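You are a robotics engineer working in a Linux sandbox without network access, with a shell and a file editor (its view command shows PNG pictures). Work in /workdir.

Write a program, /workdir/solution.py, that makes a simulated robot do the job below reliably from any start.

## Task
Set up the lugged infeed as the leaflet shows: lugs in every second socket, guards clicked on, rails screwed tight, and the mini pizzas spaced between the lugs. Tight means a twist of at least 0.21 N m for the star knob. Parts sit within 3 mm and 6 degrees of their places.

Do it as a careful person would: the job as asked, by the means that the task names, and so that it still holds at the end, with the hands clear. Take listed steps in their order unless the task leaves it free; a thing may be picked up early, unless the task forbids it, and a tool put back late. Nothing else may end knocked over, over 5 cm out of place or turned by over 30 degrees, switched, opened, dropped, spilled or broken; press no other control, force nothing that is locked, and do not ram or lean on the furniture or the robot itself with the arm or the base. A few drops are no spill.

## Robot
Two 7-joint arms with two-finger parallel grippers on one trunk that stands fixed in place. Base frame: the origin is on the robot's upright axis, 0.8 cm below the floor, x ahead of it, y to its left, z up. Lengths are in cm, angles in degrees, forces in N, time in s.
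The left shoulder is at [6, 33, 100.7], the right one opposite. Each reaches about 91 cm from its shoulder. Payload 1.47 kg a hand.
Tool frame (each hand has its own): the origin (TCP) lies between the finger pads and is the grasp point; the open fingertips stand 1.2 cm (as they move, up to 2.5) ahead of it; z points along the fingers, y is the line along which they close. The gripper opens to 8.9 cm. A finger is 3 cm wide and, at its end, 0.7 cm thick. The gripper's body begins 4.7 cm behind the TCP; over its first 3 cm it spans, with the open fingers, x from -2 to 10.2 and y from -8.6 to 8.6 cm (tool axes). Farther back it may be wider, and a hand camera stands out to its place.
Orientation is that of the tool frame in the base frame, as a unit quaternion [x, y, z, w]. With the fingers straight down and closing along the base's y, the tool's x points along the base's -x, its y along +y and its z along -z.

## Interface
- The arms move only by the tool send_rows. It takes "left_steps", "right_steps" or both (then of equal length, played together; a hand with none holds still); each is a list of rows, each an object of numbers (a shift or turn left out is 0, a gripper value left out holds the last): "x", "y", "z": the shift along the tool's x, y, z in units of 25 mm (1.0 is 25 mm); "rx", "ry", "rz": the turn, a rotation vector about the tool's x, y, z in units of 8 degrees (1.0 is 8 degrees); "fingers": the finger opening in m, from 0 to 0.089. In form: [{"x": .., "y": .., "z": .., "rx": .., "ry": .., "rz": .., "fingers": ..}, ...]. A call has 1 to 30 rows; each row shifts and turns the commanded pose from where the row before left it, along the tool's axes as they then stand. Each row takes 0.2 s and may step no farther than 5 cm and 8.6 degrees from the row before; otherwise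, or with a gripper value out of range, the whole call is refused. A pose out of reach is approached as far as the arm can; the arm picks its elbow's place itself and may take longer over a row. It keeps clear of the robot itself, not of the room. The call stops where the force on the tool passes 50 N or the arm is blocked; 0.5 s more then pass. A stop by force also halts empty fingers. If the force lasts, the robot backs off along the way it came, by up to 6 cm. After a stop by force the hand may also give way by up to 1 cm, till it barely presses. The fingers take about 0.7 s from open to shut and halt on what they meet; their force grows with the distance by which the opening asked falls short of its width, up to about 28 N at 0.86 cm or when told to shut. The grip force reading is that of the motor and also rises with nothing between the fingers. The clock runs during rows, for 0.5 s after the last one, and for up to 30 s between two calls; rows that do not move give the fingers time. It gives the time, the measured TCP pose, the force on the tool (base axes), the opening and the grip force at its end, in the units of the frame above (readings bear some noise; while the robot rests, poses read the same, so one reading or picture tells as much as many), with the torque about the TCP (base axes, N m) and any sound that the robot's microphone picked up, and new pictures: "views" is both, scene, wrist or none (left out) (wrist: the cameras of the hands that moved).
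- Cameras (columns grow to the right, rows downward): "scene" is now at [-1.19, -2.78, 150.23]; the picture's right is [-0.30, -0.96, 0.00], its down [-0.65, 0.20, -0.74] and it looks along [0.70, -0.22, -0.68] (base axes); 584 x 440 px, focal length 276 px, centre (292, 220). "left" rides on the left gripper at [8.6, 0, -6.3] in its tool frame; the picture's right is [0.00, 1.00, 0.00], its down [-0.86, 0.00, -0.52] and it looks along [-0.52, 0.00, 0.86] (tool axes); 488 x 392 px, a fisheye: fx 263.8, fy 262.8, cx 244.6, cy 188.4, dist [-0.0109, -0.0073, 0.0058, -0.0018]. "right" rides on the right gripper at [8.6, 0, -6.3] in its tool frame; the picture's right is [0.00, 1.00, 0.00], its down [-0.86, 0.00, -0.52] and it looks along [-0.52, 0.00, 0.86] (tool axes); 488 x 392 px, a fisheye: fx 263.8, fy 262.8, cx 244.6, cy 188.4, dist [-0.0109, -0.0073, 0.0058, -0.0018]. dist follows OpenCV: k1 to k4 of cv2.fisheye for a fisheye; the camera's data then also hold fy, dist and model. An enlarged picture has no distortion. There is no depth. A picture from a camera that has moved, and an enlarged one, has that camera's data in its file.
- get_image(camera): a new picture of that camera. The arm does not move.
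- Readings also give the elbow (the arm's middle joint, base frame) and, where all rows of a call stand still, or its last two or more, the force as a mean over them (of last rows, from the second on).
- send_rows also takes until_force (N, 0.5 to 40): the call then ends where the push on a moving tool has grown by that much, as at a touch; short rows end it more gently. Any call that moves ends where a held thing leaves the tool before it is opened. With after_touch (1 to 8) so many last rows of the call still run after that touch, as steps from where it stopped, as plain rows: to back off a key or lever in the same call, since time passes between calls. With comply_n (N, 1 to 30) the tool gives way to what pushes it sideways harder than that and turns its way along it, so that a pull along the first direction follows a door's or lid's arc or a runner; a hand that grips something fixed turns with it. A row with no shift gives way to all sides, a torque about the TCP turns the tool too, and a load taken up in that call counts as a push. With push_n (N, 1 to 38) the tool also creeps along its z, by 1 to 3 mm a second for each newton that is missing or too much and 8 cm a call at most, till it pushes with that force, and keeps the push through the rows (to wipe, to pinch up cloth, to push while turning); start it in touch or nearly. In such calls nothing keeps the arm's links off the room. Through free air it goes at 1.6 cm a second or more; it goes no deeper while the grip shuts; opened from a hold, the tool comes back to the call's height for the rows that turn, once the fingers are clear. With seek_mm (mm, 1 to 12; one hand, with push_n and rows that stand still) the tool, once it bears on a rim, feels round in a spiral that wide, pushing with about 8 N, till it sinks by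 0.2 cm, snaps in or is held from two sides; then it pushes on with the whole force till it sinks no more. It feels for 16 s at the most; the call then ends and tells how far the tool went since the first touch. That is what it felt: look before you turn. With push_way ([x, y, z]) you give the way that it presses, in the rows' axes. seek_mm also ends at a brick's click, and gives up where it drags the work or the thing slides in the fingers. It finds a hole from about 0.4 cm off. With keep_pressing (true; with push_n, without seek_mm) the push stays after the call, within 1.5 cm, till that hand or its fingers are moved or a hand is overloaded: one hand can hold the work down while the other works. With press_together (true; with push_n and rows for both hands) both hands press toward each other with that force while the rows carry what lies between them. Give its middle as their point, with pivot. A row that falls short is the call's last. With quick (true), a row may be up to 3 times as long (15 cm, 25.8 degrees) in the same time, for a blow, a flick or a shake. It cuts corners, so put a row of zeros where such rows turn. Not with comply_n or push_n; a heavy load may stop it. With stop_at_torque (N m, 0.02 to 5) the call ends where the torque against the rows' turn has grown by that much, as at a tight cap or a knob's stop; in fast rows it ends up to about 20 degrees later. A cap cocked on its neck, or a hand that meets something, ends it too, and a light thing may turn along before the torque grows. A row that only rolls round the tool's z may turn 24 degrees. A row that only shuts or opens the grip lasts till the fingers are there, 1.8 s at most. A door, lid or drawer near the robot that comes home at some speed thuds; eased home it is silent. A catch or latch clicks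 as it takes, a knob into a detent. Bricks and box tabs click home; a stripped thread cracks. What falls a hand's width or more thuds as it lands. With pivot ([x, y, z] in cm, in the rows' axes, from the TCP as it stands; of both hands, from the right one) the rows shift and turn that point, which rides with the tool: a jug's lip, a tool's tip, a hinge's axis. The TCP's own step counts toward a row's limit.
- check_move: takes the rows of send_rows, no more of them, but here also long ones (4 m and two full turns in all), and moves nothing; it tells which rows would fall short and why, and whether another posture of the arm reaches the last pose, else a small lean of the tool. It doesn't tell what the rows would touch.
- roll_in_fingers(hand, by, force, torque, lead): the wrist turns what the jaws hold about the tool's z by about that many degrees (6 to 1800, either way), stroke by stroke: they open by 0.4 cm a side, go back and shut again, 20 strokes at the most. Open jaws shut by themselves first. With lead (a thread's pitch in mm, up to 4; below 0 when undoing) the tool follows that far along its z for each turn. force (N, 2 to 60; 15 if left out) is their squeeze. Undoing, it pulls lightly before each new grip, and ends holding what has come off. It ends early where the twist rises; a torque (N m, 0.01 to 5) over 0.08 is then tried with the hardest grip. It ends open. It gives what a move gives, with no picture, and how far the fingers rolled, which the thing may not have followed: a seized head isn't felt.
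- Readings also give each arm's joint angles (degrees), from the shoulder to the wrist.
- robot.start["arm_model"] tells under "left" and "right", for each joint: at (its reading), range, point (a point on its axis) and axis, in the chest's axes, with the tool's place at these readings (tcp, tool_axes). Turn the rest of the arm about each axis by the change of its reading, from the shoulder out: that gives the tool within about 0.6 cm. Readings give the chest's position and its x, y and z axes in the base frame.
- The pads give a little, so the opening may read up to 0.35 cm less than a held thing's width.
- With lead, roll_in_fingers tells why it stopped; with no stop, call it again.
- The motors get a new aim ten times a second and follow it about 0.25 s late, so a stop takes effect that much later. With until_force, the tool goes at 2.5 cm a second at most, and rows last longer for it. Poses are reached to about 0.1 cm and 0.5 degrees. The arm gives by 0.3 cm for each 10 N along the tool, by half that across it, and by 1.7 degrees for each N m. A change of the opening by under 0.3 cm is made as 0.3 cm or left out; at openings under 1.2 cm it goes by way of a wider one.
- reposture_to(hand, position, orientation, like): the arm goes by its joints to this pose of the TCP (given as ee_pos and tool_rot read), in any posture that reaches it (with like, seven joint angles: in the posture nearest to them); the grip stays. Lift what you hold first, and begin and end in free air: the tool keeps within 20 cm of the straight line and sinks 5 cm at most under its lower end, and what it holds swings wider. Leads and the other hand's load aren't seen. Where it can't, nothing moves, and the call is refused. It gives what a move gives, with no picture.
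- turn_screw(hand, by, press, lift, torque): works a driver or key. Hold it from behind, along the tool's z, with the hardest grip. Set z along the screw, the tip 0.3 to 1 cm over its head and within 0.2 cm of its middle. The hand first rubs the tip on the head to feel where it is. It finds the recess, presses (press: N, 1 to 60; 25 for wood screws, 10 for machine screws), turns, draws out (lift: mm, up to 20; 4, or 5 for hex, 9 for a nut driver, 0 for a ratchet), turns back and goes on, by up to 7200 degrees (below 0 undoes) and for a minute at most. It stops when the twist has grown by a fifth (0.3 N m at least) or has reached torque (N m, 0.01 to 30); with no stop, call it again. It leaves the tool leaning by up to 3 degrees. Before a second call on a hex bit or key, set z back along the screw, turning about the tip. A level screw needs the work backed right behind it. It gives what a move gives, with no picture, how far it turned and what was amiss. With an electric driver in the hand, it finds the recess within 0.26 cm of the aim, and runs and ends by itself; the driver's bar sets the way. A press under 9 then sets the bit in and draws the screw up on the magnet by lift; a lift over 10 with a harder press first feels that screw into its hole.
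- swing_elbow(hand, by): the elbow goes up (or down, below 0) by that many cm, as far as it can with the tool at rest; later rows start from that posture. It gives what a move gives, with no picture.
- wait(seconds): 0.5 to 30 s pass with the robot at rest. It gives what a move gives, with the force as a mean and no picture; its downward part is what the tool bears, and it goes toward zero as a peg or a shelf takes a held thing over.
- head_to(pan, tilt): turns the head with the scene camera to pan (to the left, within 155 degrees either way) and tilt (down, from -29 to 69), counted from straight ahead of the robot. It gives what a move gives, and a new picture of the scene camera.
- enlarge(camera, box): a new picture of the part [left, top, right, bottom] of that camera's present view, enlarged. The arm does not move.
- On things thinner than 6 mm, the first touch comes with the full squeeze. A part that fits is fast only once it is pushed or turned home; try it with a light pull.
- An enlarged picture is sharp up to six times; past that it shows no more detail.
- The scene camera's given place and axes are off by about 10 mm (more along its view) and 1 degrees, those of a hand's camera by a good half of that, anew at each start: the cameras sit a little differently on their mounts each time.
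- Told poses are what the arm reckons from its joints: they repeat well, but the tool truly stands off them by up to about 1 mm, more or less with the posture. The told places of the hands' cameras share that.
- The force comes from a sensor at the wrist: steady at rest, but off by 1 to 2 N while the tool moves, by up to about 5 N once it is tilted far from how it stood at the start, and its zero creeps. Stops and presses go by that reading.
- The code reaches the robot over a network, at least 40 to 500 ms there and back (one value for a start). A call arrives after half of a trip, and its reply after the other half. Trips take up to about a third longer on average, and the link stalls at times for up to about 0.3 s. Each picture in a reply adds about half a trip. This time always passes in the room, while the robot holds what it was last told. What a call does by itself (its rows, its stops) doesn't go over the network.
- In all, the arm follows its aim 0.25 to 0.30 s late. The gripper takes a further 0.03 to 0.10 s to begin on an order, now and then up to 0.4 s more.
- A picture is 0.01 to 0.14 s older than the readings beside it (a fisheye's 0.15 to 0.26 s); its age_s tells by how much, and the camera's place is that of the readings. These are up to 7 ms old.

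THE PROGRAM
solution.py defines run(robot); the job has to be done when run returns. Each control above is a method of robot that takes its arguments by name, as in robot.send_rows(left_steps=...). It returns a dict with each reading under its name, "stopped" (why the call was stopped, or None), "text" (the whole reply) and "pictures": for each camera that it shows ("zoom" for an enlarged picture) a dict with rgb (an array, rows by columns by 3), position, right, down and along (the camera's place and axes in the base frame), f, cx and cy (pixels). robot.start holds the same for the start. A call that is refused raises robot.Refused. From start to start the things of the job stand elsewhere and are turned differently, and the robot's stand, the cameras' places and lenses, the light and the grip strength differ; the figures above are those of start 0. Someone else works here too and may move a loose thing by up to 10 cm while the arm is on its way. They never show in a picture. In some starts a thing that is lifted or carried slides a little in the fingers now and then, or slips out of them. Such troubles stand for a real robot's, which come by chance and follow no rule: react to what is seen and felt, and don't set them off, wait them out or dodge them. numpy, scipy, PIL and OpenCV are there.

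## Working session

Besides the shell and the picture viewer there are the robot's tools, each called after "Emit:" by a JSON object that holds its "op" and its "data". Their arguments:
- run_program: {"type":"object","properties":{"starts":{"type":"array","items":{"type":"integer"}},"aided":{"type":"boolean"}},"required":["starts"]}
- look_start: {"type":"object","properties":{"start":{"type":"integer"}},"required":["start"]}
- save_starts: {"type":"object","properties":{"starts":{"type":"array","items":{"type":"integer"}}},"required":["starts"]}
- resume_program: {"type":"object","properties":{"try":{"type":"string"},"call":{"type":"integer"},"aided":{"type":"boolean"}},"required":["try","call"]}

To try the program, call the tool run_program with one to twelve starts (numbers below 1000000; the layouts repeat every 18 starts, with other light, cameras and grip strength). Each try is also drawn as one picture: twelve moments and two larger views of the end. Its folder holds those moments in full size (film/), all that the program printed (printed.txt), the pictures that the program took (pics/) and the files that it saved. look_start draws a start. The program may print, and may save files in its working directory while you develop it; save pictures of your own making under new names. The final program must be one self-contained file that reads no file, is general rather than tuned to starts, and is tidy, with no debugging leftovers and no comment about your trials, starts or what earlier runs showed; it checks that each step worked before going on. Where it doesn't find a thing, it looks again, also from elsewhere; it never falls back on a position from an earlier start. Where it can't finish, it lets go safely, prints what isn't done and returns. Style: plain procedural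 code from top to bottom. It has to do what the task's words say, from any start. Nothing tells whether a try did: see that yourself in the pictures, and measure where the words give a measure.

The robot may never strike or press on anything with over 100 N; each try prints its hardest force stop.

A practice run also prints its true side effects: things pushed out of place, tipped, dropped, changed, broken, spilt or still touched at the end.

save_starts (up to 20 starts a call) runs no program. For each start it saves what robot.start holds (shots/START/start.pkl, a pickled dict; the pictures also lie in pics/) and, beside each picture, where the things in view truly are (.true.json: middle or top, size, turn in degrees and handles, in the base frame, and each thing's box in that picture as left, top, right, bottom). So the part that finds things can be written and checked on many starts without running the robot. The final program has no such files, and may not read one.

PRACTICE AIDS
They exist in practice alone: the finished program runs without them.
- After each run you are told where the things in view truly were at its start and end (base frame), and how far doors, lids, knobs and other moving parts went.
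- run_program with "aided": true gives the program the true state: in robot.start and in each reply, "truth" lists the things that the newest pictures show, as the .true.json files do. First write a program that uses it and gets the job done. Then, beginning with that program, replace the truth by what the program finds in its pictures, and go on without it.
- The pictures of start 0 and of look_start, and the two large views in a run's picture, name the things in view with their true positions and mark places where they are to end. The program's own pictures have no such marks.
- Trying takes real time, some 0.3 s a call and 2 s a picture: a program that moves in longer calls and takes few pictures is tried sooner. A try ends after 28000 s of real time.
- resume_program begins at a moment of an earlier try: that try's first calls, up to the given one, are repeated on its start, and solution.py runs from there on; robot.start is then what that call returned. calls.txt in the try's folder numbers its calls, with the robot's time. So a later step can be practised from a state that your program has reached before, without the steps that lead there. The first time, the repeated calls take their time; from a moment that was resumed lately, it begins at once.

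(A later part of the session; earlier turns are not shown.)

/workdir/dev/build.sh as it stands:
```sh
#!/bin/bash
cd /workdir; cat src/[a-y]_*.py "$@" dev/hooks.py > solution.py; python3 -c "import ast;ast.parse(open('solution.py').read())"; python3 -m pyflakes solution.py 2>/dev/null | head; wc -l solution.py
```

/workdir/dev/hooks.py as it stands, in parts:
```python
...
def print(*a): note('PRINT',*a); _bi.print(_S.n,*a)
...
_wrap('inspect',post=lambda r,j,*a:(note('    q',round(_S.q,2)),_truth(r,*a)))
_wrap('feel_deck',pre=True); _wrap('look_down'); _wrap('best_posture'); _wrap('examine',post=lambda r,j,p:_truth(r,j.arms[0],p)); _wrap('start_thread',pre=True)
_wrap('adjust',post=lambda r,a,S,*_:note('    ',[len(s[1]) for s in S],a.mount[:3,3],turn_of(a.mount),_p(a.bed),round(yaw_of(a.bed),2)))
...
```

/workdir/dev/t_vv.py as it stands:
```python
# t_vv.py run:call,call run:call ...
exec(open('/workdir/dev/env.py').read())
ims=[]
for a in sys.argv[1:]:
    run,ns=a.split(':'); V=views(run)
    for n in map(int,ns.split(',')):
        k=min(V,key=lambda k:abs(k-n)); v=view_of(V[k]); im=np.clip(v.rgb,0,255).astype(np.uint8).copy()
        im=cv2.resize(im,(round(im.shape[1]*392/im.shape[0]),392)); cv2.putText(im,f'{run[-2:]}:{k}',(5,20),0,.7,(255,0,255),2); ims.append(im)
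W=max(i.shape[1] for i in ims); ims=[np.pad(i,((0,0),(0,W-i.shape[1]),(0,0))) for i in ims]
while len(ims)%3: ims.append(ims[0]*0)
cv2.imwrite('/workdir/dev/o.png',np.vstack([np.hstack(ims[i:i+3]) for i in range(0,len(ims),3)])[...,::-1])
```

```bash
cd /workdir && sed -i 's/lambda r,j,p:_truth/lambda r,j,p,*_:_truth/' dev/hooks.py && python3 dev/summ.py 028_start47 | cut -c1-200 | head -14; awk '$1>=325' runs/028_start47/log.txt | sed 's/  */ /g' | cut -c1-210 | head -30; python3 dev/t_vv.py 028_start47:368,371,377
```

```text
== 028_start47
right  0.01[11, 3, 3, 3, 3, 3, 3, 3] [-0.19 -0.09 -0.91] [-0.52 -0.65  0.09] (66.53,-15.39,78.53 y-94.5 t0.0) -94.46
left  0.01[11, 2, 3, 3, 2, 3, 3, 3] [-0.62  0.21 -0.03] [-0.55 -0.55  0.43] (66.57,-15.40,78.60 y-94.4 t0.0) -94.44
 0.05 0.06 L L L L L L L
116 fit . lug 25,0: [l4] q0.75 -0.01 [r0] 0.01
154 fit . lug 15,0: [l4] 0.02 [r0] 0.31
189 fit . lug 5,0: [l30] 1.47 0.38
209 fit . lug -5,0: [l12] 0.00
225 fit . lug -15,0: [l0] -0.00
242 fit . lug -25,0: [l0] 0.21
258 fit . guard 29,0: [r4] 0.11 0.12 snap
287 fit . guard -29,0: [l0] 0.13 0.11 snap
314 fit_rail . 0,4: L -0.16 [c right 0 c14.0 r14] -0.12 -0.10 [s right 0 c0.0 r0] <361 the held thing left the tool; the commanded p> <362 the part is not in the fingers.> L E1.00
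TypeError: <lambda>() takes 3 positional arguments but 4 were given
 330 589 go right (82.55,-38.69,80.82 y-89.1 t166.0) 2.60 -> None at(21.93,17.78,2.28 y5.5 t165.9) F[-0.09 -0.11 -0.7 ] T[ 0.05 -0.03 0. ] w2.56 g0.1 J[-3 65 -2 47 4 54 83]
 333 596 lower right (82.55,-38.69,76.82 y-89.1 t166.0) 3 0.60 -> -0.16 at(21.93,17.77,-1.87 y5.5 t166.0) F[-0.08 -0.31 -0.1 ] T[ 0.05 -0.03 0.01] w2.56 g0.0 J[-3 68 -2 47 4 50 83]
 335 598 close_on right 1.40 -> None at(21.92,17.72,-1.91 y5.4 t166.2) F[-0.29 -0.12 0.4 ] T[-0.11 -0.02 0.05] w1.4 g27.7 J[-3 69 -2 47 4 51 83]
 335 598 > carry_rail right rleg[w right 0 c14.0 r14 end(10.00,4.42,0.30 y180.0 t0.0)] 
 338 605 travel right (67.75,-25.52,85.83 y-94.5 t180.0) 4.80 2 -> None at(10.02,2.00,7.33 y0.0 t179.8) F[-0.5 -0.04 -3.2 ] T[ 0.03 -0.07 0.01] w1.19 g27.7 J[ 10 35 -4 86 3 59 100]
 340 609 travel right (67.75,-25.52,85.83 y85.5 t180.0) 4.80 2 -> None at(10.04,1.98,7.31 y179.7 t179.9) F[-0.68 -0.25 -3.4 ] T[ 0.04 -0.12 0. ] w1.19 g27.6 J[-15 39 29 85 -20 61 -67]
 343 612 travel right (70.16,-25.71,83.89 y85.5 t180.0) 4.80 2 -> None at(10.04,4.36,5.39 y179.7 t179.9) F[-0.89 -0.17 -3.4 ] T[ 0.02 -0.15 0.01] w1.19 g27.7 J[-12 45 27 78 -21 62 -67]
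 344 617 lower right (70.16,-25.71,81.89 y85.5 t180.0) 4 0.80 -> -0.12 at(10.01,4.39,3.24 y179.5 t179.7) F[-0.5 -0.04 -2.6 ] T[ 0.05 0. -0.01] w1.19 g28.1 J[-12 47 27 78 -22 60 -67]
 346 619 let_go right 2.60 -> None at(10.05,4.39,7.22 y-180.0 t179.7) F[-0.8 -0.06 -0.2 ] T[ 0.02 -0.13 0. ] w2.56 g0.1 J[-12 44 28 77 -20 64 -68]
 349 625 go right (65.01,-25.33,94.40 y-4.5 t155.0) 8.90 -> None at(9.98,-0.75,15.92 y90.0 t155.3) F[-0.09 -0.11 -1. ] T[ 0.08 -0.01 0. ] w8.89 g0.1 J[ 14 11 -6 117 -9 29 20]
 350 625 survey_rail right rail(10.00,4.42,0.30 y180.0 t0.0) -> None 
 350 625 q 0.99
 350 625 now rail(9.72,4.49,0.30 y179.5 t0.0)
 350 625 true [9.84 6.35 1.07] 179.5 0
 350 625 > pinch_rail right rail(9.72,4.49,0.30 y179.5 t0.0) grasp(0.00,0.00,2.59 y0.0 t180.0) 
 354 631 go right (70.25,-25.43,85.41 y85.1 t180.0) 2.60 -> None at(9.75,4.48,6.90 y179.5 t179.8) F[-0.52 0.26 -0.2 ] T[-0.02 -0.08 0.01] w2.56 g0.0 J[ 6 41 0 77 0 62 -78]
 357 638 lower right (70.25,-25.43,81.41 y85.1 t180.0) 3 0.60 -> -0.10 at(9.74,4.51,2.78 y179.5 t179.8) F[-0.59 -0.15 0.2 ] T[ 0.07 -0.1 0.01] w2.56 g0.4 J[ 6 44 1 79 0 57 -78]
 359 640 close_on right 1.40 -> None at(9.77,4.51,2.89 y179.5 t179.8) F[-0.61 0.05 -0.2 ] T[ 0.02 -0.1 0.01] w1.19 g28.2 J[ 6 44 1 79 0 57 -78]
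 359 640 > seat_rail right rleg[w right 0 c0.0 r0 end(0.00,3.75,0.30 y180.0 t0.0)] 
 361 644 STOP stopped in row 9 (right hand): the held thing left the tool; the commanded pose is now the measured one
 362 646 PRINT Trying again, since the part is not in the fingers.
 364 648 let_go right 2.30 -> None at(1.22,3.81,9.54 y-180.0 t179.6) F[-1.1 -0.09 -0.6 ] T[ 0.02 -0.17 0.01] w2.27 g0.0 J[ 13 43 2 69 -2 68 -70]
 367 655 go right (65.12,-16.50,94.10 y-4.5 t155.0) 8.90 -> None at(1.23,-1.35,15.50 y90.1 t155.0) F[-0.19 -0.12 -1. ] T[ 0.07 -0.03 0. ] w8.89 g0.0 J[ 32 15 -15 112 -10 31 30]
 368 655 look_down . 1.18 3.85 -> (.,(66.53,-15.39,78.53 y-94.5 t0.0)) 
 368 655 note_parts . . (66.53,-15.39,78.53 y-94.5 t0.0) -> None 
 368 655 parts knob(-36.07,-15.12,-4.70 y119.8 t0.0) knob(-9.93,-13.03,-4.70 y119.6 t0.0) knob(3.41,-13.09,-4.70 y110.7 t0.0) knob(27.29,-15.77,-4.70 y121.0 t0.0) pizza(48.55,-11.19,-3.90 y-0.0 t0.0) pizza(40.5
 370 659 travel right (65.08,-18.79,95.10 y-4.5 t155.0) 4.80 -> None at(3.47,-1.14,16.58 y90.1 t155.0) F[-0.28 -0.22 -0.7 ] T[ 0.08 -0.05 -0.01] w8.89 g0.0 J[ 30 13 -15 112 -9 32 27]
 370 659 go right (65.08,-18.79,95.10 y-4.5 t155.0) 8.90 -> None at(3.47,-1.14,16.58 y90.1 t155.0) F[-0.28 -0.22 -0.7 ] T[ 0.08 -0.05 -0.01] w8.89 g0.0 J[ 30 13 -15 112 -9 32 27]
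 373 662 travel right (61.56,-12.50,95.10 y-4.5 t155.0) 4.80 -> None at(-2.49,-5.17,16.53 y90.1 t155.0) F[-0.09 -0.11 -0.8 ] T[ 0.06 -0.03 0. ] w8.89 g0.1 J[ 36 11 -14 115 -16 33 39]
 373 662 go right (61.56,-12.50,95.10 y-4.5 t155.0) 8.90 -> None at(-2.49,-5.17,16.53 y90.1 t155.0) F[-0.09 -0.11 -0.8 ] T[ 0.06 -0.03 0. ] w8.89 g0.1 J[ 36 11 -14 115 -16 33 39]
```

View /workdir/dev/o.png

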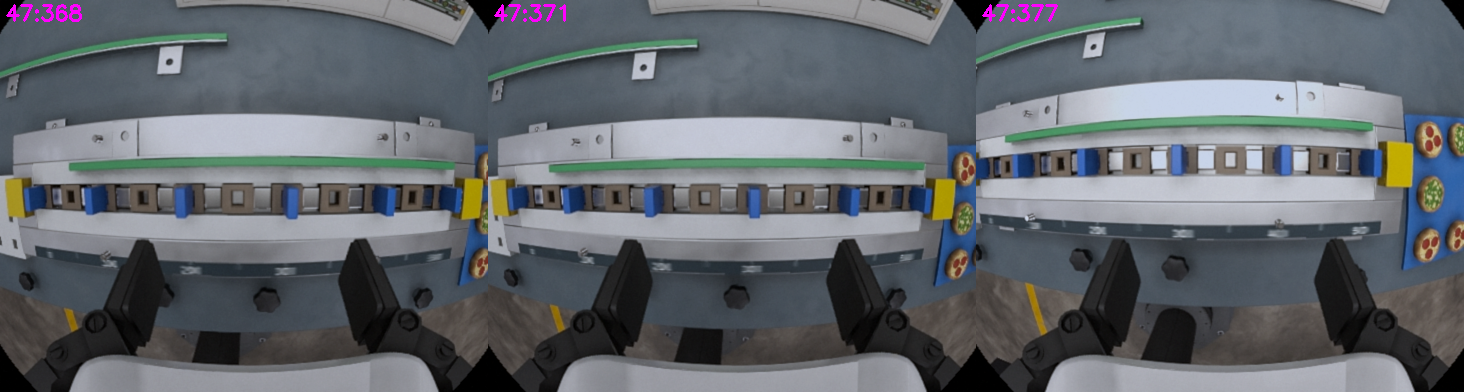

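```bash
cd /workdir && dev/build.sh
```

```text
1890 solution.py
```

Emit:
{"op": "run_program", "data": {"starts": [47,48,49,51,52,53,54,55], "aided": true}}

```text
start 47: the program ran to its end; ended at 2265 s after 1359 calls; force stops 0; side effects: none; picture: runs/029_start47/film.png
truly, at the start (base frame, cm): pusher lug middle [61.3, 27.1, 76.8], turned -94.0 degrees; pusher lug middle [60.9, 22.1, 76.8], turned -94.0 degrees; pusher lug middle [65.8, 26.8, 76.8], turned -94.0 degrees; pusher lug middle [65.4, 21.8, 76.8], turned -94.0 degrees; pusher lug middle [70.3, 26.4, 76.8], turned -94.0 degrees; pusher lug middle [69.9, 21.4, 76.8], turned -94.0 degrees; guide rail middle [86.1, 6.6, 74.6], turned -97.0 degrees; guide rail middle [81.2, -38.9, 74.6], turned -89.0 degrees; pepperoni mini pizza middle [51.4, -55.0, 75.5], turned -89.0 degrees; spinach mini pizza middle [67.6, -62.6, 75.5], turned -39.0 degrees; pepperoni mini pizza middle [51.6, -63.0, 75.5], turned 11.0 degrees; spinach mini pizza middle [59.4, -54.8, 75.5], turned 61.0 degrees; pepperoni mini pizza middle [67.4, -54.6, 75.5], turned 111.0 degrees; sprocket guard middle [54.0, 3.1, 74.9], turned -89.0 degrees; sprocket guard middle [52.9, -26.7, 74.9], turned 40.0 degrees; star knob middle [54.3, 21.7, 75.2], turned 55.0 degrees
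truly, at the end (base frame, cm): pusher lug middle [68.5, 9.5, 79.5], turned -94.0 degrees; pusher lug middle [66.1, -20.4, 79.5], turned -94.0 degrees; pusher lug middle [67.7, -0.5, 79.5], turned -95.0 degrees; pusher lug middle [65.4, -30.4, 79.5], turned -95.0 degrees; pusher lug middle [66.9, -10.5, 79.5], turned -94.0 degrees; pusher lug middle [64.7, -40.3, 79.5], turned -94.0 degrees; guide rail middle [61.0, -14.9, 79.6], turned -95.0 degrees; guide rail middle [72.1, -15.8, 79.6], turned 86.0 degrees; pepperoni mini pizza middle [66.6, -15.5, 79.7], turned -74.0 degrees; spinach mini pizza middle [65.8, -25.4, 79.7], turned -23.0 degrees; pepperoni mini pizza middle [65.0, -35.3, 79.7], turned 41.0 degrees; spinach mini pizza middle [67.4, -5.5, 79.7], turned 76.0 degrees; pepperoni mini pizza middle [68.3, 4.6, 79.7], turned 124.0 degrees; sprocket guard middle [68.8, 13.4, 79.9], turned -94.0 degrees; sprocket guard middle [64.3, -44.2, 79.9], turned -94.0 degrees; star knob middle [61.2, 0.0, 80.7], turned 109.0 degrees
433 Trying again, since the part is not in the fingers.
752 Trying again, since the part is not in the fingers.
1354 The infeed is set up.

start 48: the program ran to its end; ended at 2600 s after 1482 calls; force stops 0; side effects: none; picture: runs/029_start48/film.png
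truly, at the start (base frame, cm): pusher lug middle [57.1, 30.2, 76.0], turned -89.0 degrees; pusher lug middle [57.1, 25.2, 76.0], turned -89.0 degrees; pusher lug middle [61.6, 30.3, 76.0], turned -89.0 degrees; pusher lug middle [61.6, 25.3, 76.0], turned -89.0 degrees; pusher lug middle [66.1, 30.4, 76.0], turned -89.0 degrees; pusher lug middle [66.1, 25.4, 76.0], turned -89.0 degrees; guide rail middle [82.1, 10.4, 73.9], turned -97.0 degrees; guide rail middle [82.2, -37.3, 73.9], turned -80.0 degrees; pepperoni mini pizza middle [53.4, -49.6, 74.8], turned -91.0 degrees; spinach mini pizza middle [69.2, -58.0, 74.8], turned -41.0 degrees; pepperoni mini pizza middle [53.2, -57.6, 74.8], turned 9.0 degrees; spinach mini pizza middle [61.4, -49.8, 74.8], turned 59.0 degrees; pepperoni mini pizza middle [69.4, -50.0, 74.8], turned 109.0 degrees; sprocket guard middle [53.8, 4.6, 74.1], turned -68.0 degrees; sprocket guard middle [54.3, -27.9, 74.1], turned -88.0 degrees; star knob middle [50.8, 24.9, 74.4], turned 6.0 degrees
truly, at the end (base frame, cm): pusher lug middle [65.8, 13.3, 78.7], turned -89.0 degrees; pusher lug middle [66.3, -16.7, 78.7], turned -90.0 degrees; pusher lug middle [66.0, 3.4, 78.7], turned 91.0 degrees; pusher lug middle [66.4, -26.6, 78.7], turned -89.0 degrees; pusher lug middle [66.1, -6.6, 78.7], turned -89.0 degrees; pusher lug middle [66.5, -36.6, 78.7], turned -89.0 degrees; guide rail middle [71.8, -11.6, 78.9], turned 91.0 degrees; guide rail middle [60.5, -11.7, 78.9], turned -89.0 degrees; pepperoni mini pizza middle [66.3, -11.6, 79.0], turned -78.0 degrees; spinach mini pizza middle [66.3, -21.7, 79.0], turned -27.0 degrees; pepperoni mini pizza middle [66.5, -31.7, 79.0], turned 38.0 degrees; spinach mini pizza middle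 [66.1, -1.6, 79.0], turned 75.0 degrees; pepperoni mini pizza middle [66.0, 8.4, 79.0], turned 141.0 degrees; sprocket guard middle [65.8, 17.3, 79.1], turned -89.0 degrees; sprocket guard middle [66.6, -40.5, 79.1], turned -89.0 degrees; star knob middle [59.5, 3.3, 79.9], turned 54.0 degrees
144 Trying again, since the part is not in the fingers.
169 Trying again, since the part is not in the fingers.
197 Trying again, since the part is not in the fingers.
379 Trying again, since the part is not in the fingers.
1477 The infeed is set up.

start 49: the program ran to its end; ended at 700 s after 440 calls; force stops 0; side effects: none; picture: runs/029_start49/film.png
truly, at the start (base frame, cm): pusher lug middle [66.1, 36.9, 76.0], turned -95.0 degrees; pusher lug middle [65.7, 31.9, 76.0], turned -95.0 degrees; pusher lug middle [70.6, 36.5, 76.0], turned -95.0 degrees; pusher lug middle [70.2, 31.6, 76.0], turned -95.0 degrees; pusher lug middle [75.1, 36.2, 76.0], turned -95.0 degrees; pusher lug middle [74.7, 31.2, 76.0], turned -95.0 degrees; guide rail middle [89.1, 19.7, 73.8], turned 89.0 degrees; guide rail middle [85.8, -34.7, 73.8], turned -91.0 degrees; pepperoni mini pizza middle [55.5, -49.1, 74.7], turned -84.0 degrees; spinach mini pizza middle [72.3, -55.3, 74.7], turned -34.0 degrees; pepperoni mini pizza middle [56.4, -57.0, 74.7], turned 16.0 degrees; spinach mini pizza middle [63.5, -48.2, 74.7], turned 66.0 degrees; pepperoni mini pizza middle [71.4, -47.3, 74.7], turned 116.0 degrees; sprocket guard middle [61.1, 9.1, 74.1], turned -100.0 degrees; sprocket guard middle [56.2, -19.1, 74.1], turned 86.0 degrees; star knob middle [58.8, 24.7, 74.4], turned -161.0 degrees
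truly, at the end (base frame, cm): pusher lug middle [73.2, 19.2, 78.7], turned -95.0 degrees; pusher lug middle [70.9, -10.7, 78.7], turned -94.0 degrees; pusher lug middle [72.5, 9.3, 78.7], turned -95.0 degrees; pusher lug middle [70.0, -20.6, 78.7], turned -95.0 degrees; pusher lug middle [71.7, -0.6, 78.7], turned -95.0 degrees; pusher lug middle [69.3, -30.6, 78.7], turned -95.0 degrees; guide rail middle [88.9, 27.8, 73.8], turned 86.0 degrees; guide rail middle [85.8, -34.7, 73.8], turned -91.0 degrees; pepperoni mini pizza middle [55.5, -49.1, 74.7], turned -84.0 degrees; spinach mini pizza middle [72.3, -55.3, 74.7], turned -34.0 degrees; pepperoni mini pizza middle [56.4, -57.0, 74.7], turned 16.0 degrees; spinach mini pizza middle [63.5, -48.2, 74.7], turned 66.0 degrees; pepperoni mini pizza middle [71.4, -47.3, 74.7], turned 116.0 degrees; sprocket guard middle [73.6, 23.2, 79.1], turned 85.0 degrees; sprocket guard middle [68.9, -34.5, 79.1], turned 85.0 degrees; star knob middle [58.8, 24.7, 74.4], turned -161.0 degrees
369 Trying again, since the part is not in the fingers.
435 Stopped, since no hand can get at a rail. Not done: rails, star knobs, pizzas.

start 51: the program ran to its end; ended at 2825 s after 2007 calls; force stops 0; side effects: none; picture: runs/029_start51/film.png
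truly, at the start (base frame, cm): pusher lug middle [59.6, 28.8, 76.9], turned -94.0 degrees; pusher lug middle [59.3, 23.8, 76.9], turned -94.0 degrees; pusher lug middle [64.1, 28.4, 76.9], turned -94.0 degrees; pusher lug middle [63.8, 23.4, 76.9], turned -94.0 degrees; pusher lug middle [68.6, 28.1, 76.9], turned -94.0 degrees; pusher lug middle [68.2, 23.1, 76.9], turned -94.0 degrees; guide rail middle [82.6, 10.8, 74.8], turned -86.0 degrees; guide rail middle [82.5, -38.1, 74.8], turned -94.0 degrees; pepperoni mini pizza middle [49.3, -54.8, 75.7], turned -95.0 degrees; spinach mini pizza middle [64.6, -64.1, 75.7], turned -45.0 degrees; pepperoni mini pizza middle [48.6, -62.7, 75.7], turned 5.0 degrees; spinach mini pizza middle [57.3, -55.4, 75.7], turned 55.0 degrees; pepperoni mini pizza middle [65.2, -56.1, 75.7], turned 105.0 degrees; sprocket guard middle [51.7, 3.0, 75.0], turned -65.0 degrees; sprocket guard middle [49.9, -31.1, 75.0], turned -100.0 degrees; star knob middle [49.2, -3.6, 75.4], turned -76.0 degrees
truly, at the end (base frame, cm): pusher lug middle [66.8, 11.2, 79.6], turned -94.0 degrees; pusher lug middle [64.7, -18.7, 79.6], turned -94.0 degrees; pusher lug middle [66.2, 1.2, 79.6], turned -94.0 degrees; pusher lug middle [63.9, -28.7, 79.6], turned -94.0 degrees; pusher lug middle [65.4, -8.7, 79.6], turned -94.0 degrees; pusher lug middle [63.2, -38.7, 79.6], turned -94.0 degrees; guide rail middle [59.6, -13.5, 79.4], turned 86.0 degrees; guide rail middle [70.7, -14.2, 79.8], turned 86.0 degrees; pepperoni mini pizza middle [65.1, -13.8, 79.9], turned -80.0 degrees; spinach mini pizza middle [64.4, -23.7, 79.9], turned -15.0 degrees; pepperoni mini pizza middle [63.7, -33.7, 79.9], turned 35.0 degrees; spinach mini pizza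 middle [65.8, -3.7, 79.9], turned 86.0 degrees; pepperoni mini pizza middle [66.6, 6.2, 79.9], turned 120.0 degrees; sprocket guard middle [67.2, 15.1, 80.1], turned -94.0 degrees; sprocket guard middle [62.9, -42.6, 80.1], turned 86.0 degrees; star knob middle [59.6, 1.7, 81.5], turned 150.0 degrees
436 Trying again, since the part is not in the fingers.
1188 Trying again, since the part is not in the fingers.
1623 Trying again, since the knob is not where it was.
1737 Trying again, since the knob is not where it was.
1805 Trying again, since the knob is not where it was.
1876 Trying again, since the part is not in the fingers.
2002 The infeed is set up.

start 52: the program ran to its end; ended at 1971 s after 1240 calls; force stops 0; side effects: none; picture: runs/029_start52/film.png
truly, at the start (base frame, cm): pusher lug middle [58.0, 42.4, 77.3], turned -89.0 degrees; pusher lug middle [58.1, 37.4, 77.3], turned -89.0 degrees; pusher lug middle [62.5, 42.5, 77.3], turned -89.0 degrees; pusher lug middle [62.6, 37.5, 77.3], turned -89.0 degrees; pusher lug middle [66.9, 42.6, 77.3], turned -89.0 degrees; pusher lug middle [67.1, 37.6, 77.3], turned -89.0 degrees; guide rail middle [82.4, 27.9, 75.2], turned -94.0 degrees; guide rail middle [83.6, -22.4, 75.2], turned -91.0 degrees; pepperoni mini pizza middle [57.9, -38.0, 76.1], turned -99.0 degrees; spinach mini pizza middle [72.6, -48.3, 76.1], turned -49.0 degrees; pepperoni mini pizza middle [56.7, -45.9, 76.1], turned 1.0 degrees; spinach mini pizza middle [65.8, -39.2, 76.1], turned 51.0 degrees; pepperoni mini pizza middle [73.7, -40.3, 76.1], turned 101.0 degrees; sprocket guard middle [54.4, 21.6, 75.4], turned -109.0 degrees; sprocket guard middle [54.4, -17.3, 75.4], turned 92.0 degrees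; star knob middle [51.1, 42.2, 75.8], turned 78.0 degrees
truly, at the end (base frame, cm): pusher lug middle [66.8, 25.6, 80.0], turned -89.0 degrees; pusher lug middle [67.5, -4.4, 80.0], turned -89.0 degrees; pusher lug middle [67.0, 15.6, 80.0], turned -89.0 degrees; pusher lug middle [67.7, -14.4, 80.0], turned -89.0 degrees; pusher lug middle [67.3, 5.5, 80.0], turned -89.0 degrees; pusher lug middle [67.9, -24.5, 80.0], turned -89.0 degrees; guide rail middle [73.0, 0.7, 80.2], turned 91.0 degrees; guide rail middle [61.8, 0.5, 80.2], turned -89.0 degrees; pepperoni mini pizza middle [67.0, 20.5, 80.3], turned -39.0 degrees; spinach mini pizza middle [67.7, -9.4, 80.3], turned -33.0 degrees; pepperoni mini pizza middle [68.0, -19.4, 80.3], turned 13.0 degrees; spinach mini pizza middle [67.2, 10.6, 80.3], turned 53.0 degrees; pepperoni mini pizza middle [67.3, 0.5, 80.3], turned 116.0 degrees; sprocket guard middle [66.7, 29.4, 80.4], turned 91.0 degrees; sprocket guard middle [68.0, -28.3, 80.4], turned 91.0 degrees; star knob middle [60.5, 15.4, 81.3], turned 124.0 degrees
283 Trying again, since the part is not in the fingers.
1180 Trying again, since the part is not in the fingers.
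1235 The infeed is set up.

start 53: the program ran to its end; ended at 3289 s after 1751 calls; force stops 0; side effects: none; picture: runs/029_start53/film.png
truly, at the start (base frame, cm): pusher lug middle [72.7, -4.7, 77.9], turned -132.0 degrees; pusher lug middle [69.3, -8.4, 77.9], turned -132.0 degrees; pusher lug middle [76.0, -7.7, 77.9], turned -132.0 degrees; pusher lug middle [72.6, -11.4, 77.9], turned -132.0 degrees; pusher lug middle [79.3, -10.7, 77.9], turned -132.0 degrees; pusher lug middle [76.0, -14.4, 77.9], turned -132.0 degrees; guide rail middle [78.4, -32.7, 75.7], turned -128.0 degrees; guide rail middle [50.8, -69.8, 75.7], turned -130.0 degrees; pepperoni mini pizza middle [13.6, -63.6, 76.6], turned -169.0 degrees; spinach mini pizza middle [21.2, -82.6, 76.6], turned -85.0 degrees; pepperoni mini pizza middle [9.8, -71.4, 76.6], turned -35.0 degrees; spinach mini pizza middle [21.1, -71.3, 76.6], turned 15.0 degrees; pepperoni mini pizza middle [26.8, -76.9, 76.6], turned 65.0 degrees; sprocket guard middle [48.3, -23.1, 76.0], turned -167.0 degrees; sprocket guard middle [24.2, -47.2, 76.0], turned -132.0 degrees; star knob middle [32.7, -43.7, 76.3], turned -134.0 degrees
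truly, at the end (base frame, cm): pusher lug middle [60.8, -30.4, 80.6], turned -132.0 degrees; pusher lug middle [40.7, -52.6, 80.6], turned -132.0 degrees; pusher lug middle [54.1, -37.8, 80.6], turned -132.0 degrees; pusher lug middle [34.0, -60.0, 80.6], turned 48.0 degrees; pusher lug middle [47.4, -45.2, 80.6], turned -132.0 degrees; pusher lug middle [67.6, -23.0, 80.6], turned -132.0 degrees; guide rail middle [46.5, -37.7, 80.7], turned -132.0 degrees; guide rail middle [54.9, -45.3, 80.7], turned 48.0 degrees; pepperoni mini pizza middle [50.7, -41.4, 80.8], turned -140.0 degrees; spinach mini pizza middle [44.1, -48.9, 80.8], turned -54.0 degrees; pepperoni mini pizza middle [37.4, -56.3, 80.8], turned 12.0 degrees; spinach mini pizza middle [57.5, -34.1, 80.8], turned 45.0 degrees; pepperoni mini pizza middle [64.2, -26.7, 80.8], turned 81.0 degrees; sprocket guard middle [70.2, -20.1, 81.0], turned -132.0 degrees; sprocket guard middle [31.3, -62.9, 81.0], turned 48.0 degrees; star knob middle [45.5, -57.0, 81.8], turned -62.0 degrees
77 Trying again, since the part is not in the fingers.
108 Trying again, since the part is not in the fingers.
139 Trying again, since the part is not in the fingers.
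162 Trying again, since the part is not in the fingers.
193 Trying again, since the part is not in the fingers.
224 Trying again, since the part is not in the fingers.
255 Trying again, since the part is not in the fingers.
286 Trying again, since the part is not in the fingers.
316 Trying again, since the part is not in the fingers.
369 Trying again, since the part is not in the fingers.
392 Trying again, since the part is not in the fingers.
532 Trying again, since the part is not in the fingers.
555 Trying again, since the part is not in the fingers.
578 Trying again, since the part is not in the fingers.
601 Trying again, since the part is not in the fingers.
624 Trying again, since the part is not in the fingers.
1289 Trying again, since the part is not in the fingers.
1604 Trying again, since the part is not in the fingers.
1746 The infeed is set up.

start 54: the program ran to its end; ended at 2245 s after 1324 calls; force stops 0; side effects: none; picture: runs/029_start54/film.png
truly, at the start (base frame, cm): pusher lug middle [61.8, 25.0, 76.0], turned -96.0 degrees; pusher lug middle [61.2, 20.0, 76.0], turned -96.0 degrees; pusher lug middle [66.2, 24.5, 76.0], turned -96.0 degrees; pusher lug middle [65.7, 19.5, 76.0], turned -96.0 degrees; pusher lug middle [70.7, 24.0, 76.0], turned -96.0 degrees; pusher lug middle [70.2, 19.0, 76.0], turned -96.0 degrees; guide rail middle [84.9, 6.4, 73.9], turned -88.0 degrees; guide rail middle [80.2, -40.2, 73.9], turned -96.0 degrees; pepperoni mini pizza middle [52.5, -55.2, 74.8], turned -105.0 degrees; spinach mini pizza middle [65.8, -67.2, 74.8], turned -55.0 degrees; pepperoni mini pizza middle [50.3, -62.9, 74.8], turned -5.0 degrees; spinach mini pizza middle [60.2, -57.3, 74.8], turned 45.0 degrees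; pepperoni mini pizza middle [67.9, -59.4, 74.8], turned 95.0 degrees; sprocket guard middle [53.6, 5.3, 74.1], turned -97.0 degrees; sprocket guard middle [50.5, -31.0, 74.1], turned -33.0 degrees; star knob middle [54.0, -18.4, 74.5], turned -90.0 degrees
truly, at the end (base frame, cm): pusher lug middle [68.4, 7.2, 78.7], turned -96.0 degrees; pusher lug middle [65.2, -22.7, 78.7], turned -96.0 degrees; pusher lug middle [66.2, -12.7, 78.7], turned -96.0 degrees; pusher lug middle [64.1, -32.6, 78.7], turned -96.0 degrees; pusher lug middle [67.3, -2.8, 78.7], turned -96.0 degrees; pusher lug middle [63.0, -42.5, 78.7], turned -96.0 degrees; guide rail middle [60.1, -17.0, 78.9], turned -96.0 degrees; guide rail middle [71.3, -18.3, 78.9], turned 84.0 degrees; pepperoni mini pizza middle [67.8, 2.1, 79.0], turned 115.0 degrees; spinach mini pizza middle [64.6, -27.6, 79.0], turned -26.0 degrees; pepperoni mini pizza middle [63.5, -37.6, 79.0], turned 25.0 degrees; spinach mini pizza middle [66.7, -7.7, 79.0], turned 90.0 degrees; pepperoni mini pizza middle [65.7, -17.7, 79.0], turned 110.0 degrees; sprocket guard middle [68.8, 11.0, 79.2], turned -96.0 degrees; sprocket guard middle [62.6, -46.4, 79.2], turned -96.0 degrees; star knob middle [70.5, -33.3, 80.0], turned -24.0 degrees
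703 Trying again, since the knob is not where it was.
932 Trying again, since the part is not in the fingers.
968 Trying again, since the knob is not where it was.
1144 Trying again, since the part is not in the fingers.
1170 Trying again, since the part is not in the fingers.
1319 The infeed is set up.

start 55: the program ran to its end; ended at 2000 s after 1305 calls; force stops 0; side effects: none; picture: runs/029_start55/film.png
truly, at the start (base frame, cm): pusher lug middle [58.9, 36.3, 76.6], turned -91.0 degrees; pusher lug middle [58.8, 31.3, 76.6], turned -91.0 degrees; pusher lug middle [63.4, 36.3, 76.6], turned -91.0 degrees; pusher lug middle [63.3, 31.3, 76.6], turned -91.0 degrees; pusher lug middle [67.9, 36.2, 76.6], turned -91.0 degrees; pusher lug middle [67.8, 31.2, 76.6], turned -91.0 degrees; guide rail middle [82.2, 22.4, 74.4], turned -99.0 degrees; guide rail middle [83.6, -33.1, 74.4], turned -89.0 degrees; pepperoni mini pizza middle [57.1, -46.5, 75.3], turned -90.0 degrees; spinach mini pizza middle [73.1, -54.6, 75.3], turned -40.0 degrees; pepperoni mini pizza middle [57.1, -54.5, 75.3], turned 10.0 degrees; spinach mini pizza middle [65.1, -46.6, 75.3], turned 60.0 degrees; pepperoni mini pizza middle [73.1, -46.6, 75.3], turned 110.0 degrees; sprocket guard middle [54.8, 14.0, 74.7], turned -85.0 degrees; sprocket guard middle [51.8, -26.8, 74.7], turned -88.0 degrees; star knob middle [55.3, 24.2, 75.0], turned 88.0 degrees
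truly, at the end (base frame, cm): pusher lug middle [67.2, 19.2, 79.3], turned -91.0 degrees; pusher lug middle [66.9, -10.8, 79.3], turned -91.0 degrees; pusher lug middle [67.1, 9.2, 79.3], turned -91.0 degrees; pusher lug middle [66.8, -20.8, 79.3], turned -90.0 degrees; pusher lug middle [67.0, -0.8, 79.3], turned -91.0 degrees; pusher lug middle [66.7, -30.8, 79.3], turned -90.0 degrees; guide rail middle [61.4, -5.6, 79.4], turned -90.0 degrees; guide rail middle [72.6, -5.9, 79.4], turned 90.0 degrees; pepperoni mini pizza middle [67.0, -5.8, 79.5], turned -75.0 degrees; spinach mini pizza middle [66.8, -15.8, 79.5], turned -25.0 degrees; pepperoni mini pizza middle [66.8, -25.8, 79.5], turned 40.0 degrees; spinach mini pizza middle [67.1, 4.2, 79.5], turned 90.0 degrees; pepperoni mini pizza middle [67.3, 14.2, 79.5], turned -176.0 degrees; sprocket guard middle [67.3, 23.1, 79.7], turned 89.0 degrees; sprocket guard middle [66.7, -34.7, 79.7], turned -91.0 degrees; star knob middle [60.6, 9.3, 80.5], turned 129.0 degrees
275 Trying again, since the fingers met something.
1300 The infeed is set up.
```

```bash
cd /workdir; grep -h "verdict" runs/029*/log.txt | cut -c13-; dev/S "fit" 420 $(cd runs; ls -d 029*)
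```

```text
 END verdict lugx6 0.08/0 guardx2 0.07/0 railx2 0.13/0 knobx1 0.05/0 pizzax5 0.25/0
 END verdict lugx6 0.08/0 guardx2 0.04/0 railx2 0.09/0 knobx1 0.08/0 pizzax5 0.13/0
 END verdict lugx6 0.09/0 guardx2 0.08/0 railx2 36.34/0 knobx1 17.40/0 pizzax5 34.35/0
 END verdict lugx6 0.07/0 guardx2 0.11/0 railx2 0.43/166 knobx1 0.72/0 pizzax5 0.14/0
 END verdict lugx6 0.08/0 guardx2 0.06/0 railx2 0.08/0 knobx1 0.12/0 pizzax5 0.19/0
 END verdict lugx6 0.05/0 guardx2 0.05/0 railx2 0.14/0 knobx1 0.04/0 pizzax5 0.13/0
 END verdict lugx6 0.06/0 guardx2 0.10/0 railx2 0.10/0 knobx1 0.16/0 pizzax5 0.12/0
 END verdict lugx6 0.00/0 guardx2 0.06/0 railx2 0.16/0 knobx1 0.06/0 pizzax5 0.16/0
== 029_start47
369 fit_rail . 0,-4: L -0.10 [d left -15.0 c28 r0] -0.17 [c left 0 c20.0 r20] -0.06 -0.10 [s right 0 c0.0 r0] <433 DROP> L E1.00 -0.11 [s right 0 c0.0 r0] 1.35 0.70 1.39 1.41 1.13 1.28 1.53 1.41 0.01
742 fit . knob -15,7: [r30] <752 DROP> L E0.13 E0.81 [l8] q0.75 0.13 q0.75 [l22] 0.19 q0.74 [r30] 0.10+ T T
1312 fit . pizza 20,0: [r0] -0.00 <1354 PRINT The infeed is set up.>
== 029_start48
114 fit . lug 25,0: [l0] -0.03 [r0] <144 DROP> L E0.86 [r0] q0.74 <169 DROP> L E0.89 [r4] <197 DROP> L E0.89 [r0] FREE lug#0(-0.64,-0.33,0.39 y179.7 t19.1) DISLODGE -0.13 L E0.94 [r4] -0.01 [r30] -0.06 [r8] 0.30
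369 fit . lug -15,0: [l0] <379 DROP> L E0.90 [l0] 0.00 [l30] 1.29 0.31 [r0] -0.02
1388 fit . pizza 0,0: [r0] 0.76
1432 fit . pizza 20,0: [r0] -0.01 <1477 PRINT The infeed is set up.>
== 029_start49
352 fit_rail . 0,4: -0.07 <369 DROP> L E0.98 L L E0.98 L L E0.89 -0.09 [d left 15.0 c40 r0] <435 PRINT Stopped, since no hand can get at a rai>
== 029_start51
395 fit_rail . 0,-4: L -0.15 [d left -15.0 c12 r0] -0.19 [c left 0 c14.0 r14] <436 DROP> L E0.96 -0.15 [d left 15.0 c44 r0] -0.20 [c left 0 c16.0 r-16] -0.19 -0.08 [s right 0 c0.0 r0] 0.42 0.41 0.02
1174 fit . knob -15,-7: [l0] <1188 DROP> L E0.99 [r0] 0.08+ T T T T <1623 the knob gone> L E0.97 [r0] T <1737 the knob gone> L E0.97 [l0] T q0.56 [l4] q0.62 T q0.6 [r0] <1805 the knob gone> L E0.97 [r0] T q0.62
1868 fit . pizza -10,0: [r0] <1876 DROP> L E1.00 [r0] -0.01
1957 fit . pizza 20,0: [r0] -0.01 <2002 PRINT The infeed is set up.>
== 029_start52
273 fit . guard 29,0: [r0] <283 DROP> L E1.00 [r0] 0.12 0.15 snap
1171 fit . pizza 20,0: [r0] <1180 DROP> L E1.00 [r0] 0.00 <1235 PRINT The infeed is set up.>
== 029_start53
65 fit . lug 25,0: [r8] <77 DROP> L E0.92 [r0] <108 DROP> L E0.91 [r0] <139 DROP> L E0.92 [r4] q0.62 <162 DROP> L E0.93 [r8] <193 DROP> L E0.94 [r0] <224 DROP> L E0.93 [r4] <255 DROP> L E0.92 [r0] <286 DROP> L E0.90 [r0] <316 DROP> L E0.85 [r0] FREE lug#0(25.48,3.33,0.45 y75.3 t18.9) DISLODGE q0.77 -0.31 L E0.90 [r8] q0.77 <369 DROP> L E0.90 [r12] q0.7 <392 DROP> L E0.89 [r0] [r0] 1.07 0.01
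498 fit . lug -25,0: [r0] [r0] FREE lug#0(2.18,-13.02,-4.70 y70.7 t0.0) DISLODGE -0.06 L E0.90 [r0] q0.73 <532 DROP> L E0.90 [r4] q0.71 <555 DROP> L E0.90 [r0] q0.72 <578 DROP> L E0.91 [r0] q0.64 <601 DROP> L E0.93 [r0] q0.72 <624 DROP> L E0.89 [r12] 0.03 [r30] 0.04 [r8] 1.11 -0.04
1279 fit . knob -15,7: [r0] <1289 DROP> L E0.93 [r0] 0.10+ T
1593 fit . pizza -20,0: [r0] <1604 DROP> L E1.00 [r0] -0.01
1641 fit . pizza -10,0: [r0] -0.05
1684 fit . pizza 10,0: [r0] 0.21
1707 fit . pizza 20,0: [r0] -0.09 <1746 PRINT The infeed is set up.>
== 029_start54
695 fit . knob -15,7: [r16] <703 the knob gone> L E1.00 [r16] 0.11+ T
923 fit . knob -15,-7: [r0] <932 DROP> L E0.85 [r4] q0.74 0.10 <968 the knob gone> L E1.00 [r38] -0.04+ T
1134 fit . pizza -20,0: [r4] <1144 DROP> L E1.00 [r16] <1170 DROP> L E1.00 [l0] 0.60
1275 fit . pizza 20,0: [r0] -0.02 <1319 PRINT The infeed is set up.>
== 029_start55
266 fit . guard 29,0: [r0] <275 met> L E0.99 [r0] -0.00 [r0] 0.12 0.13 snap
1143 fit . pizza -20,0: [r0] 0.05 [l0] -0.04
1254 fit . pizza 20,0: [r0] -0.01 <1300 PRINT The infeed is set up.>
```

```bash
cd /workdir && cat > dev/dr.py <<'P'
import sys,re
for r in sys.argv[1:]:
    L=open(f'/workdir/runs/{r}/log.txt').read().splitlines(); print('==',r)
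    for i,l in enumerate(L):
        if 'not in the fingers' in l and 'PRINT' in l:
            j=max(k for k in range(i) if '> pick' in L[k] or '> pinch_rail' in L[k])
            what=re.search(r'(\w+#?\d?)\((\S+) y(\S+)',L[j]); g=re.search(r'grasp\(.*?t([\d.]+)',L[j]); c=[x for x in L[j:i] if 'close_on' in x]
            st=[f"{int(x[:4])-int(c[-1][:4]) if c else ''}:r{re.findall(r'row (\d+)',x)}@{int(x[5:11])-int(c[-1][5:11]) if c else ''}s" for x in L[j:i] if 'STOP' in x]
            print(' ',l[:4],what[1],what[2],'p%.0f'%(180-float(g[1])),re.search(r'w\S+ g\S+',c[-1])[0] if c else 'NOCLOSE',*st)
P
python3 dev/dr.py $(cd runs; ls -d 029* 023*) | tr -d "[]'"
```

```text
== 023_start11
   235 lug -41.94,-8.55,-4.10 p0 w0.99 g27.7 2:r17@6s
== 023_start13
   145 lug -37.07,-3.99,-4.10 p16 w0.99 g28.0 2:r11@5s
== 023_start2
  1077 pizza -0.08,0.11,0.30 p0 w4.8 g2.7 1:r4@1s
== 023_start22
== 023_start6
== 023_start9
   186 lug -37.00,-8.54,-4.10 p16 w1.0 g27.9 2:r11@5s
== 029_start47
   433 rail -9.70,-4.40,0.30 p0 w1.19 g27.7 1:r6@2s
   752 knob -9.96,-13.04,-4.70 p30 w3.1 g27.9 2:r6@4s
== 029_start48
   144 lug -9.92,0.01,-1.40 p0 w0.99 g27.9 2:r12@5s
   169 lug#0 -0.46,0.43,0.30 p0 NOCLOSE
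   197 lug#0 -0.50,0.07,0.30 p4 NOCLOSE :r1@s
   379 lug -41.98,-3.99,-4.10 p0 w0.99 g28.0 2:r16@6s
== 029_start49
   369 rail -31.33,13.60,-4.70 p40 NOCLOSE
== 029_start51
   436 rail -36.35,15.26,-4.70 p14 w1.41 g27.4 2:r6@4s
  1188 knob -9.00,-16.56,-4.70 p0 w3.09 g27.3 2:r8@3s
  1876 pizza 41.97,-4.92,-3.90 p0 NOCLOSE
== 029_start52
   283 guard 17.64,-13.42,-4.70 p0 NOCLOSE
  1180 pizza 46.27,-11.74,-3.90 p0 w4.81 g2.4 1:r4@2s
== 029_start53
    77 lug -37.02,0.47,-4.10 p8 w0.99 g28.1 3:r6@11s
   108 lug#0 25.40,2.69,0.52 p0 NOCLOSE
   139 lug#0 25.92,2.40,0.58 p0 NOCLOSE
   162 lug#0 25.90,2.57,0.54 p4 NOCLOSE
   193 lug#0 25.97,2.57,0.57 p8 NOCLOSE
   224 lug#0 26.04,2.67,0.58 p0 NOCLOSE
   255 lug#0 26.04,2.76,0.55 p4 NOCLOSE
   286 lug#0 26.01,2.94,0.55 p0 NOCLOSE
   316 lug#0 25.50,3.41,0.55 p0 NOCLOSE
   369 lug#0 6.99,-14.08,-4.66 p8 NOCLOSE :r1@s
   392 lug#0 4.26,-13.66,-4.62 p12 NOCLOSE
   532 lug#0 7.18,-14.09,-4.54 p0 NOCLOSE
   555 lug#0 9.87,-14.39,-4.57 p4 NOCLOSE
   578 lug#0 8.33,-13.71,-4.60 p0 NOCLOSE
   601 lug#0 7.03,-12.93,-4.61 p0 NOCLOSE
   624 lug#0 6.23,-12.56,-4.64 p0 NOCLOSE
  1289 knob -27.52,-13.62,-4.70 p0 w3.09 g28.0 2:r7@4s
  1604 pizza 42.37,6.10,-3.90 p0 w4.32 g18.3 1:r5@2s
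== 029_start54
   932 knob 29.36,-15.01,-4.70 p0 w3.08 g28.0 2:r11@4s
  1144 pizza 38.68,-9.14,-3.90 p4 w4.72 g3.2 2:r6@3s
  1170 pizza 38.55,-14.60,-4.70 p16 w4.68 g2.3 2:r30@9s
== 029_start55
```

```bash
cd /workdir && sed -n '529,533p' runs/029_start53/calls.txt | cut -c1-260; dev/L 029_start53 520 534 220 | grep -v "> pick\|note_parts" | tail -7;  dev/L 029_start52 273 285 200 | tail -7; dev/L 029_start49 352 435 210 | grep -v "note_parts\|look_down\|best_post\| q " | cut -c1-190
```

```text
529 1129.0 s enlarge
530 1130.4 s send_rows
531 1133.5 s send_rows
532 1135.0 s send_rows
533 1136.4 s send_rows
 524 1106 route . lug#0(7.18,-14.09,-4.54 y70.3 t12.3) (-25.00,0.00,-1.40 y0.0 t0.0) 0 -> leg[right c47 grasp(0.00,0.00,2.98 y0.0 t180.0) end(0.00,-5.30,0.30 y180.0 t0.0) False ] 
 529 1129 inspect . right lug#0(7.18,-14.09,-4.54 y70.3 t12.3) -> None 
 529 1129 q 0.73
 529 1129 now lug#0(7.17,-14.04,-4.54 y74.1 t12.3)
 529 1129 true [ 6.79 -15.05 -4.21] 250.2 90
 532 1135 PRINT Trying again, since the part is not in the fingers.
 534 1138 let_go right 2.30 -> None at(5.72,-13.69,2.38 y74.0 t167.8) F[ 0.47 -0.52 -0.4 ] T[0.06 0.08 0.01] w2.28 g0.2 J[ -7 -8 4 151 -9 47 62]
 273 428 > pick . right guard(17.64,-13.42,-4.70 y-179.0 t0.0) grasp(0.00,0.00,2.76 y0.0 t180.0) 
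 280 438 inspect . right guard(17.64,-13.42,-4.70 y-179.0 t0.0) -> None 
 280 438 q 0.99
 280 438 now guard(18.43,-13.91,-4.70 y-178.8 t0.0)
 280 438 true [ 22.31 -16.1 -3.78] 181.5 0
 283 443 PRINT Trying again, since the part is not in the fingers.
 285 446 let_go right 2.30 -> None at(18.44,-13.93,2.07 y-179.0 t179.8) F[ 0.11 0.4 -0.2 ] T[-0.07 0.01 0. ] w2.29 g0.0 J[ 16 19 1 121 0 41 -75]
 352 583 inspect . left guard(-28.90,0.00,0.30 y-0.0 t0.0) -> None 
 352 583 now guard(-28.88,-0.07,0.30 y0.0 t0.0)
 352 583 true [-28.89 0.02 1.34] 179.8 0
 352 583 fit -> guard(-28.90,0.00,0.30 y0.0 t0.0) 
 352 583 > fit_rail . (0.00,3.75,0.30 y180.0 t0.0) 1 
 358 589 survey_rail left rail(-31.32,13.50,-4.70 y-176.4 t0.0) -> None 
 358 589 now rail(-31.33,13.60,-4.70 y-176.5 t0.0)
 358 589 true [-26.69 15.76 -3.96] 183.8 0
 358 589 > pinch_rail left rail(-31.33,13.60,-4.70 y-176.5 t0.0) grasp(15.00,-2.04,2.88 y-90.0 t140.0) 
 367 603 lower left (89.71,39.45,75.94 y-1.3 t140.0) 3 0.60 -> -0.07 at(-46.50,14.65,-1.89 y93.5 t139.9) F[-1.06 0.71 -0.3 ] T[ 0.03 -0.1 -0.12] w4.17 g0.0 J[ -7 75 5 49 4 16 -12]
 369 605 PRINT Trying again, since the part is not in the fingers.
 371 608 let_go left 2.30 -> None at(-46.33,11.95,1.22 y93.6 t139.8) F[-1.26 0.7 -0.8 ] T[ 0.02 -0.13 -0.14] w2.28 g0.0 J[ -8 63 6 68 4 10 -13]
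 385 624 examine . rail(-26.62,13.88,-4.70 y-176.5 t0.0)?0.99 0.66 -> None 
 385 624 now rail(-26.64,13.86,-4.70 y-176.5 t0.0)
 385 624 true [-26.74 15.82 -3.95] 183.6 0
 400 644 examine . rail(-26.66,13.91,-4.70 y-176.5 t0.0)?1.00 0.66 -> None 
 400 644 now rail(-26.67,13.87,-4.70 y-176.5 t0.0)
 400 644 true [-26.74 15.82 -3.95] 183.6 0
 415 662 examine . rail(-31.00,13.47,-4.70 y-176.3 t0.0)?0.63 0.66 -> None 
 415 662 now rail(-29.82,13.66,-4.70 y-176.6 t0.0)
 415 662 true [-26.74 15.82 -3.95] 183.6 0
 418 665 survey_rail left rail(-26.67,13.87,-4.70 y-176.5 t0.0) -> None 
 418 665 now rail(-26.67,13.88,-4.70 y-176.5 t0.0)
 418 665 true [-26.69 15.76 -3.96] 183.8 0
 418 665 > pinch_rail left rail(-26.67,13.88,-4.70 y-176.5 t0.0) grasp(15.00,-2.04,2.88 y-90.0 t140.0) 
 425 678 lower left (89.61,34.78,75.94 y-1.3 t140.0) 3 0.60 -> -0.09 at(-41.76,14.92,-1.91 y93.7 t139.9) F[-1.05 0.61 -0.1 ] T[ 0.03 -0.1 -0.12] w4.23 g0.1 J[-3 74 3 52 0 14 -4]
 427 680 close_on left 3.00 -> None at(-41.75,14.81,-1.79 y93.7 t139.9) F[-0.54 0.46 -1. ] T[ 0.03 0.17 -0.13] w2.99 g27.7 J[-3 73 3 53 0 14 -4]
 427 680 > drag_rail left rleg[w left 15.0 c40 r0 end(-34.67,12.70,-4.70 y-180.0 t0.0)] 
 430 689 let_go left 4.20 -> None at(-49.74,12.21,1.34 y90.0 t139.9) F[-1.07 0.81 -1. ] T[ 0.01 -0.12 -0.14] w4.17 g0.0 J[-16 66 14 62 0 14 -19]
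 435 694 survey_rail left rail(-29.82,13.66,-4.70 y-176.6 t0.0) -> None 
 435 694 now rail(-29.80,13.02,-4.70 y-179.8 t0.0)
 435 694 true [-34.75 14.89 -3.96] 180.8 0
 435 694 PRINT Stopped, since no hand can get at a rail. Not done: rails, star knobs, pizzas.
```

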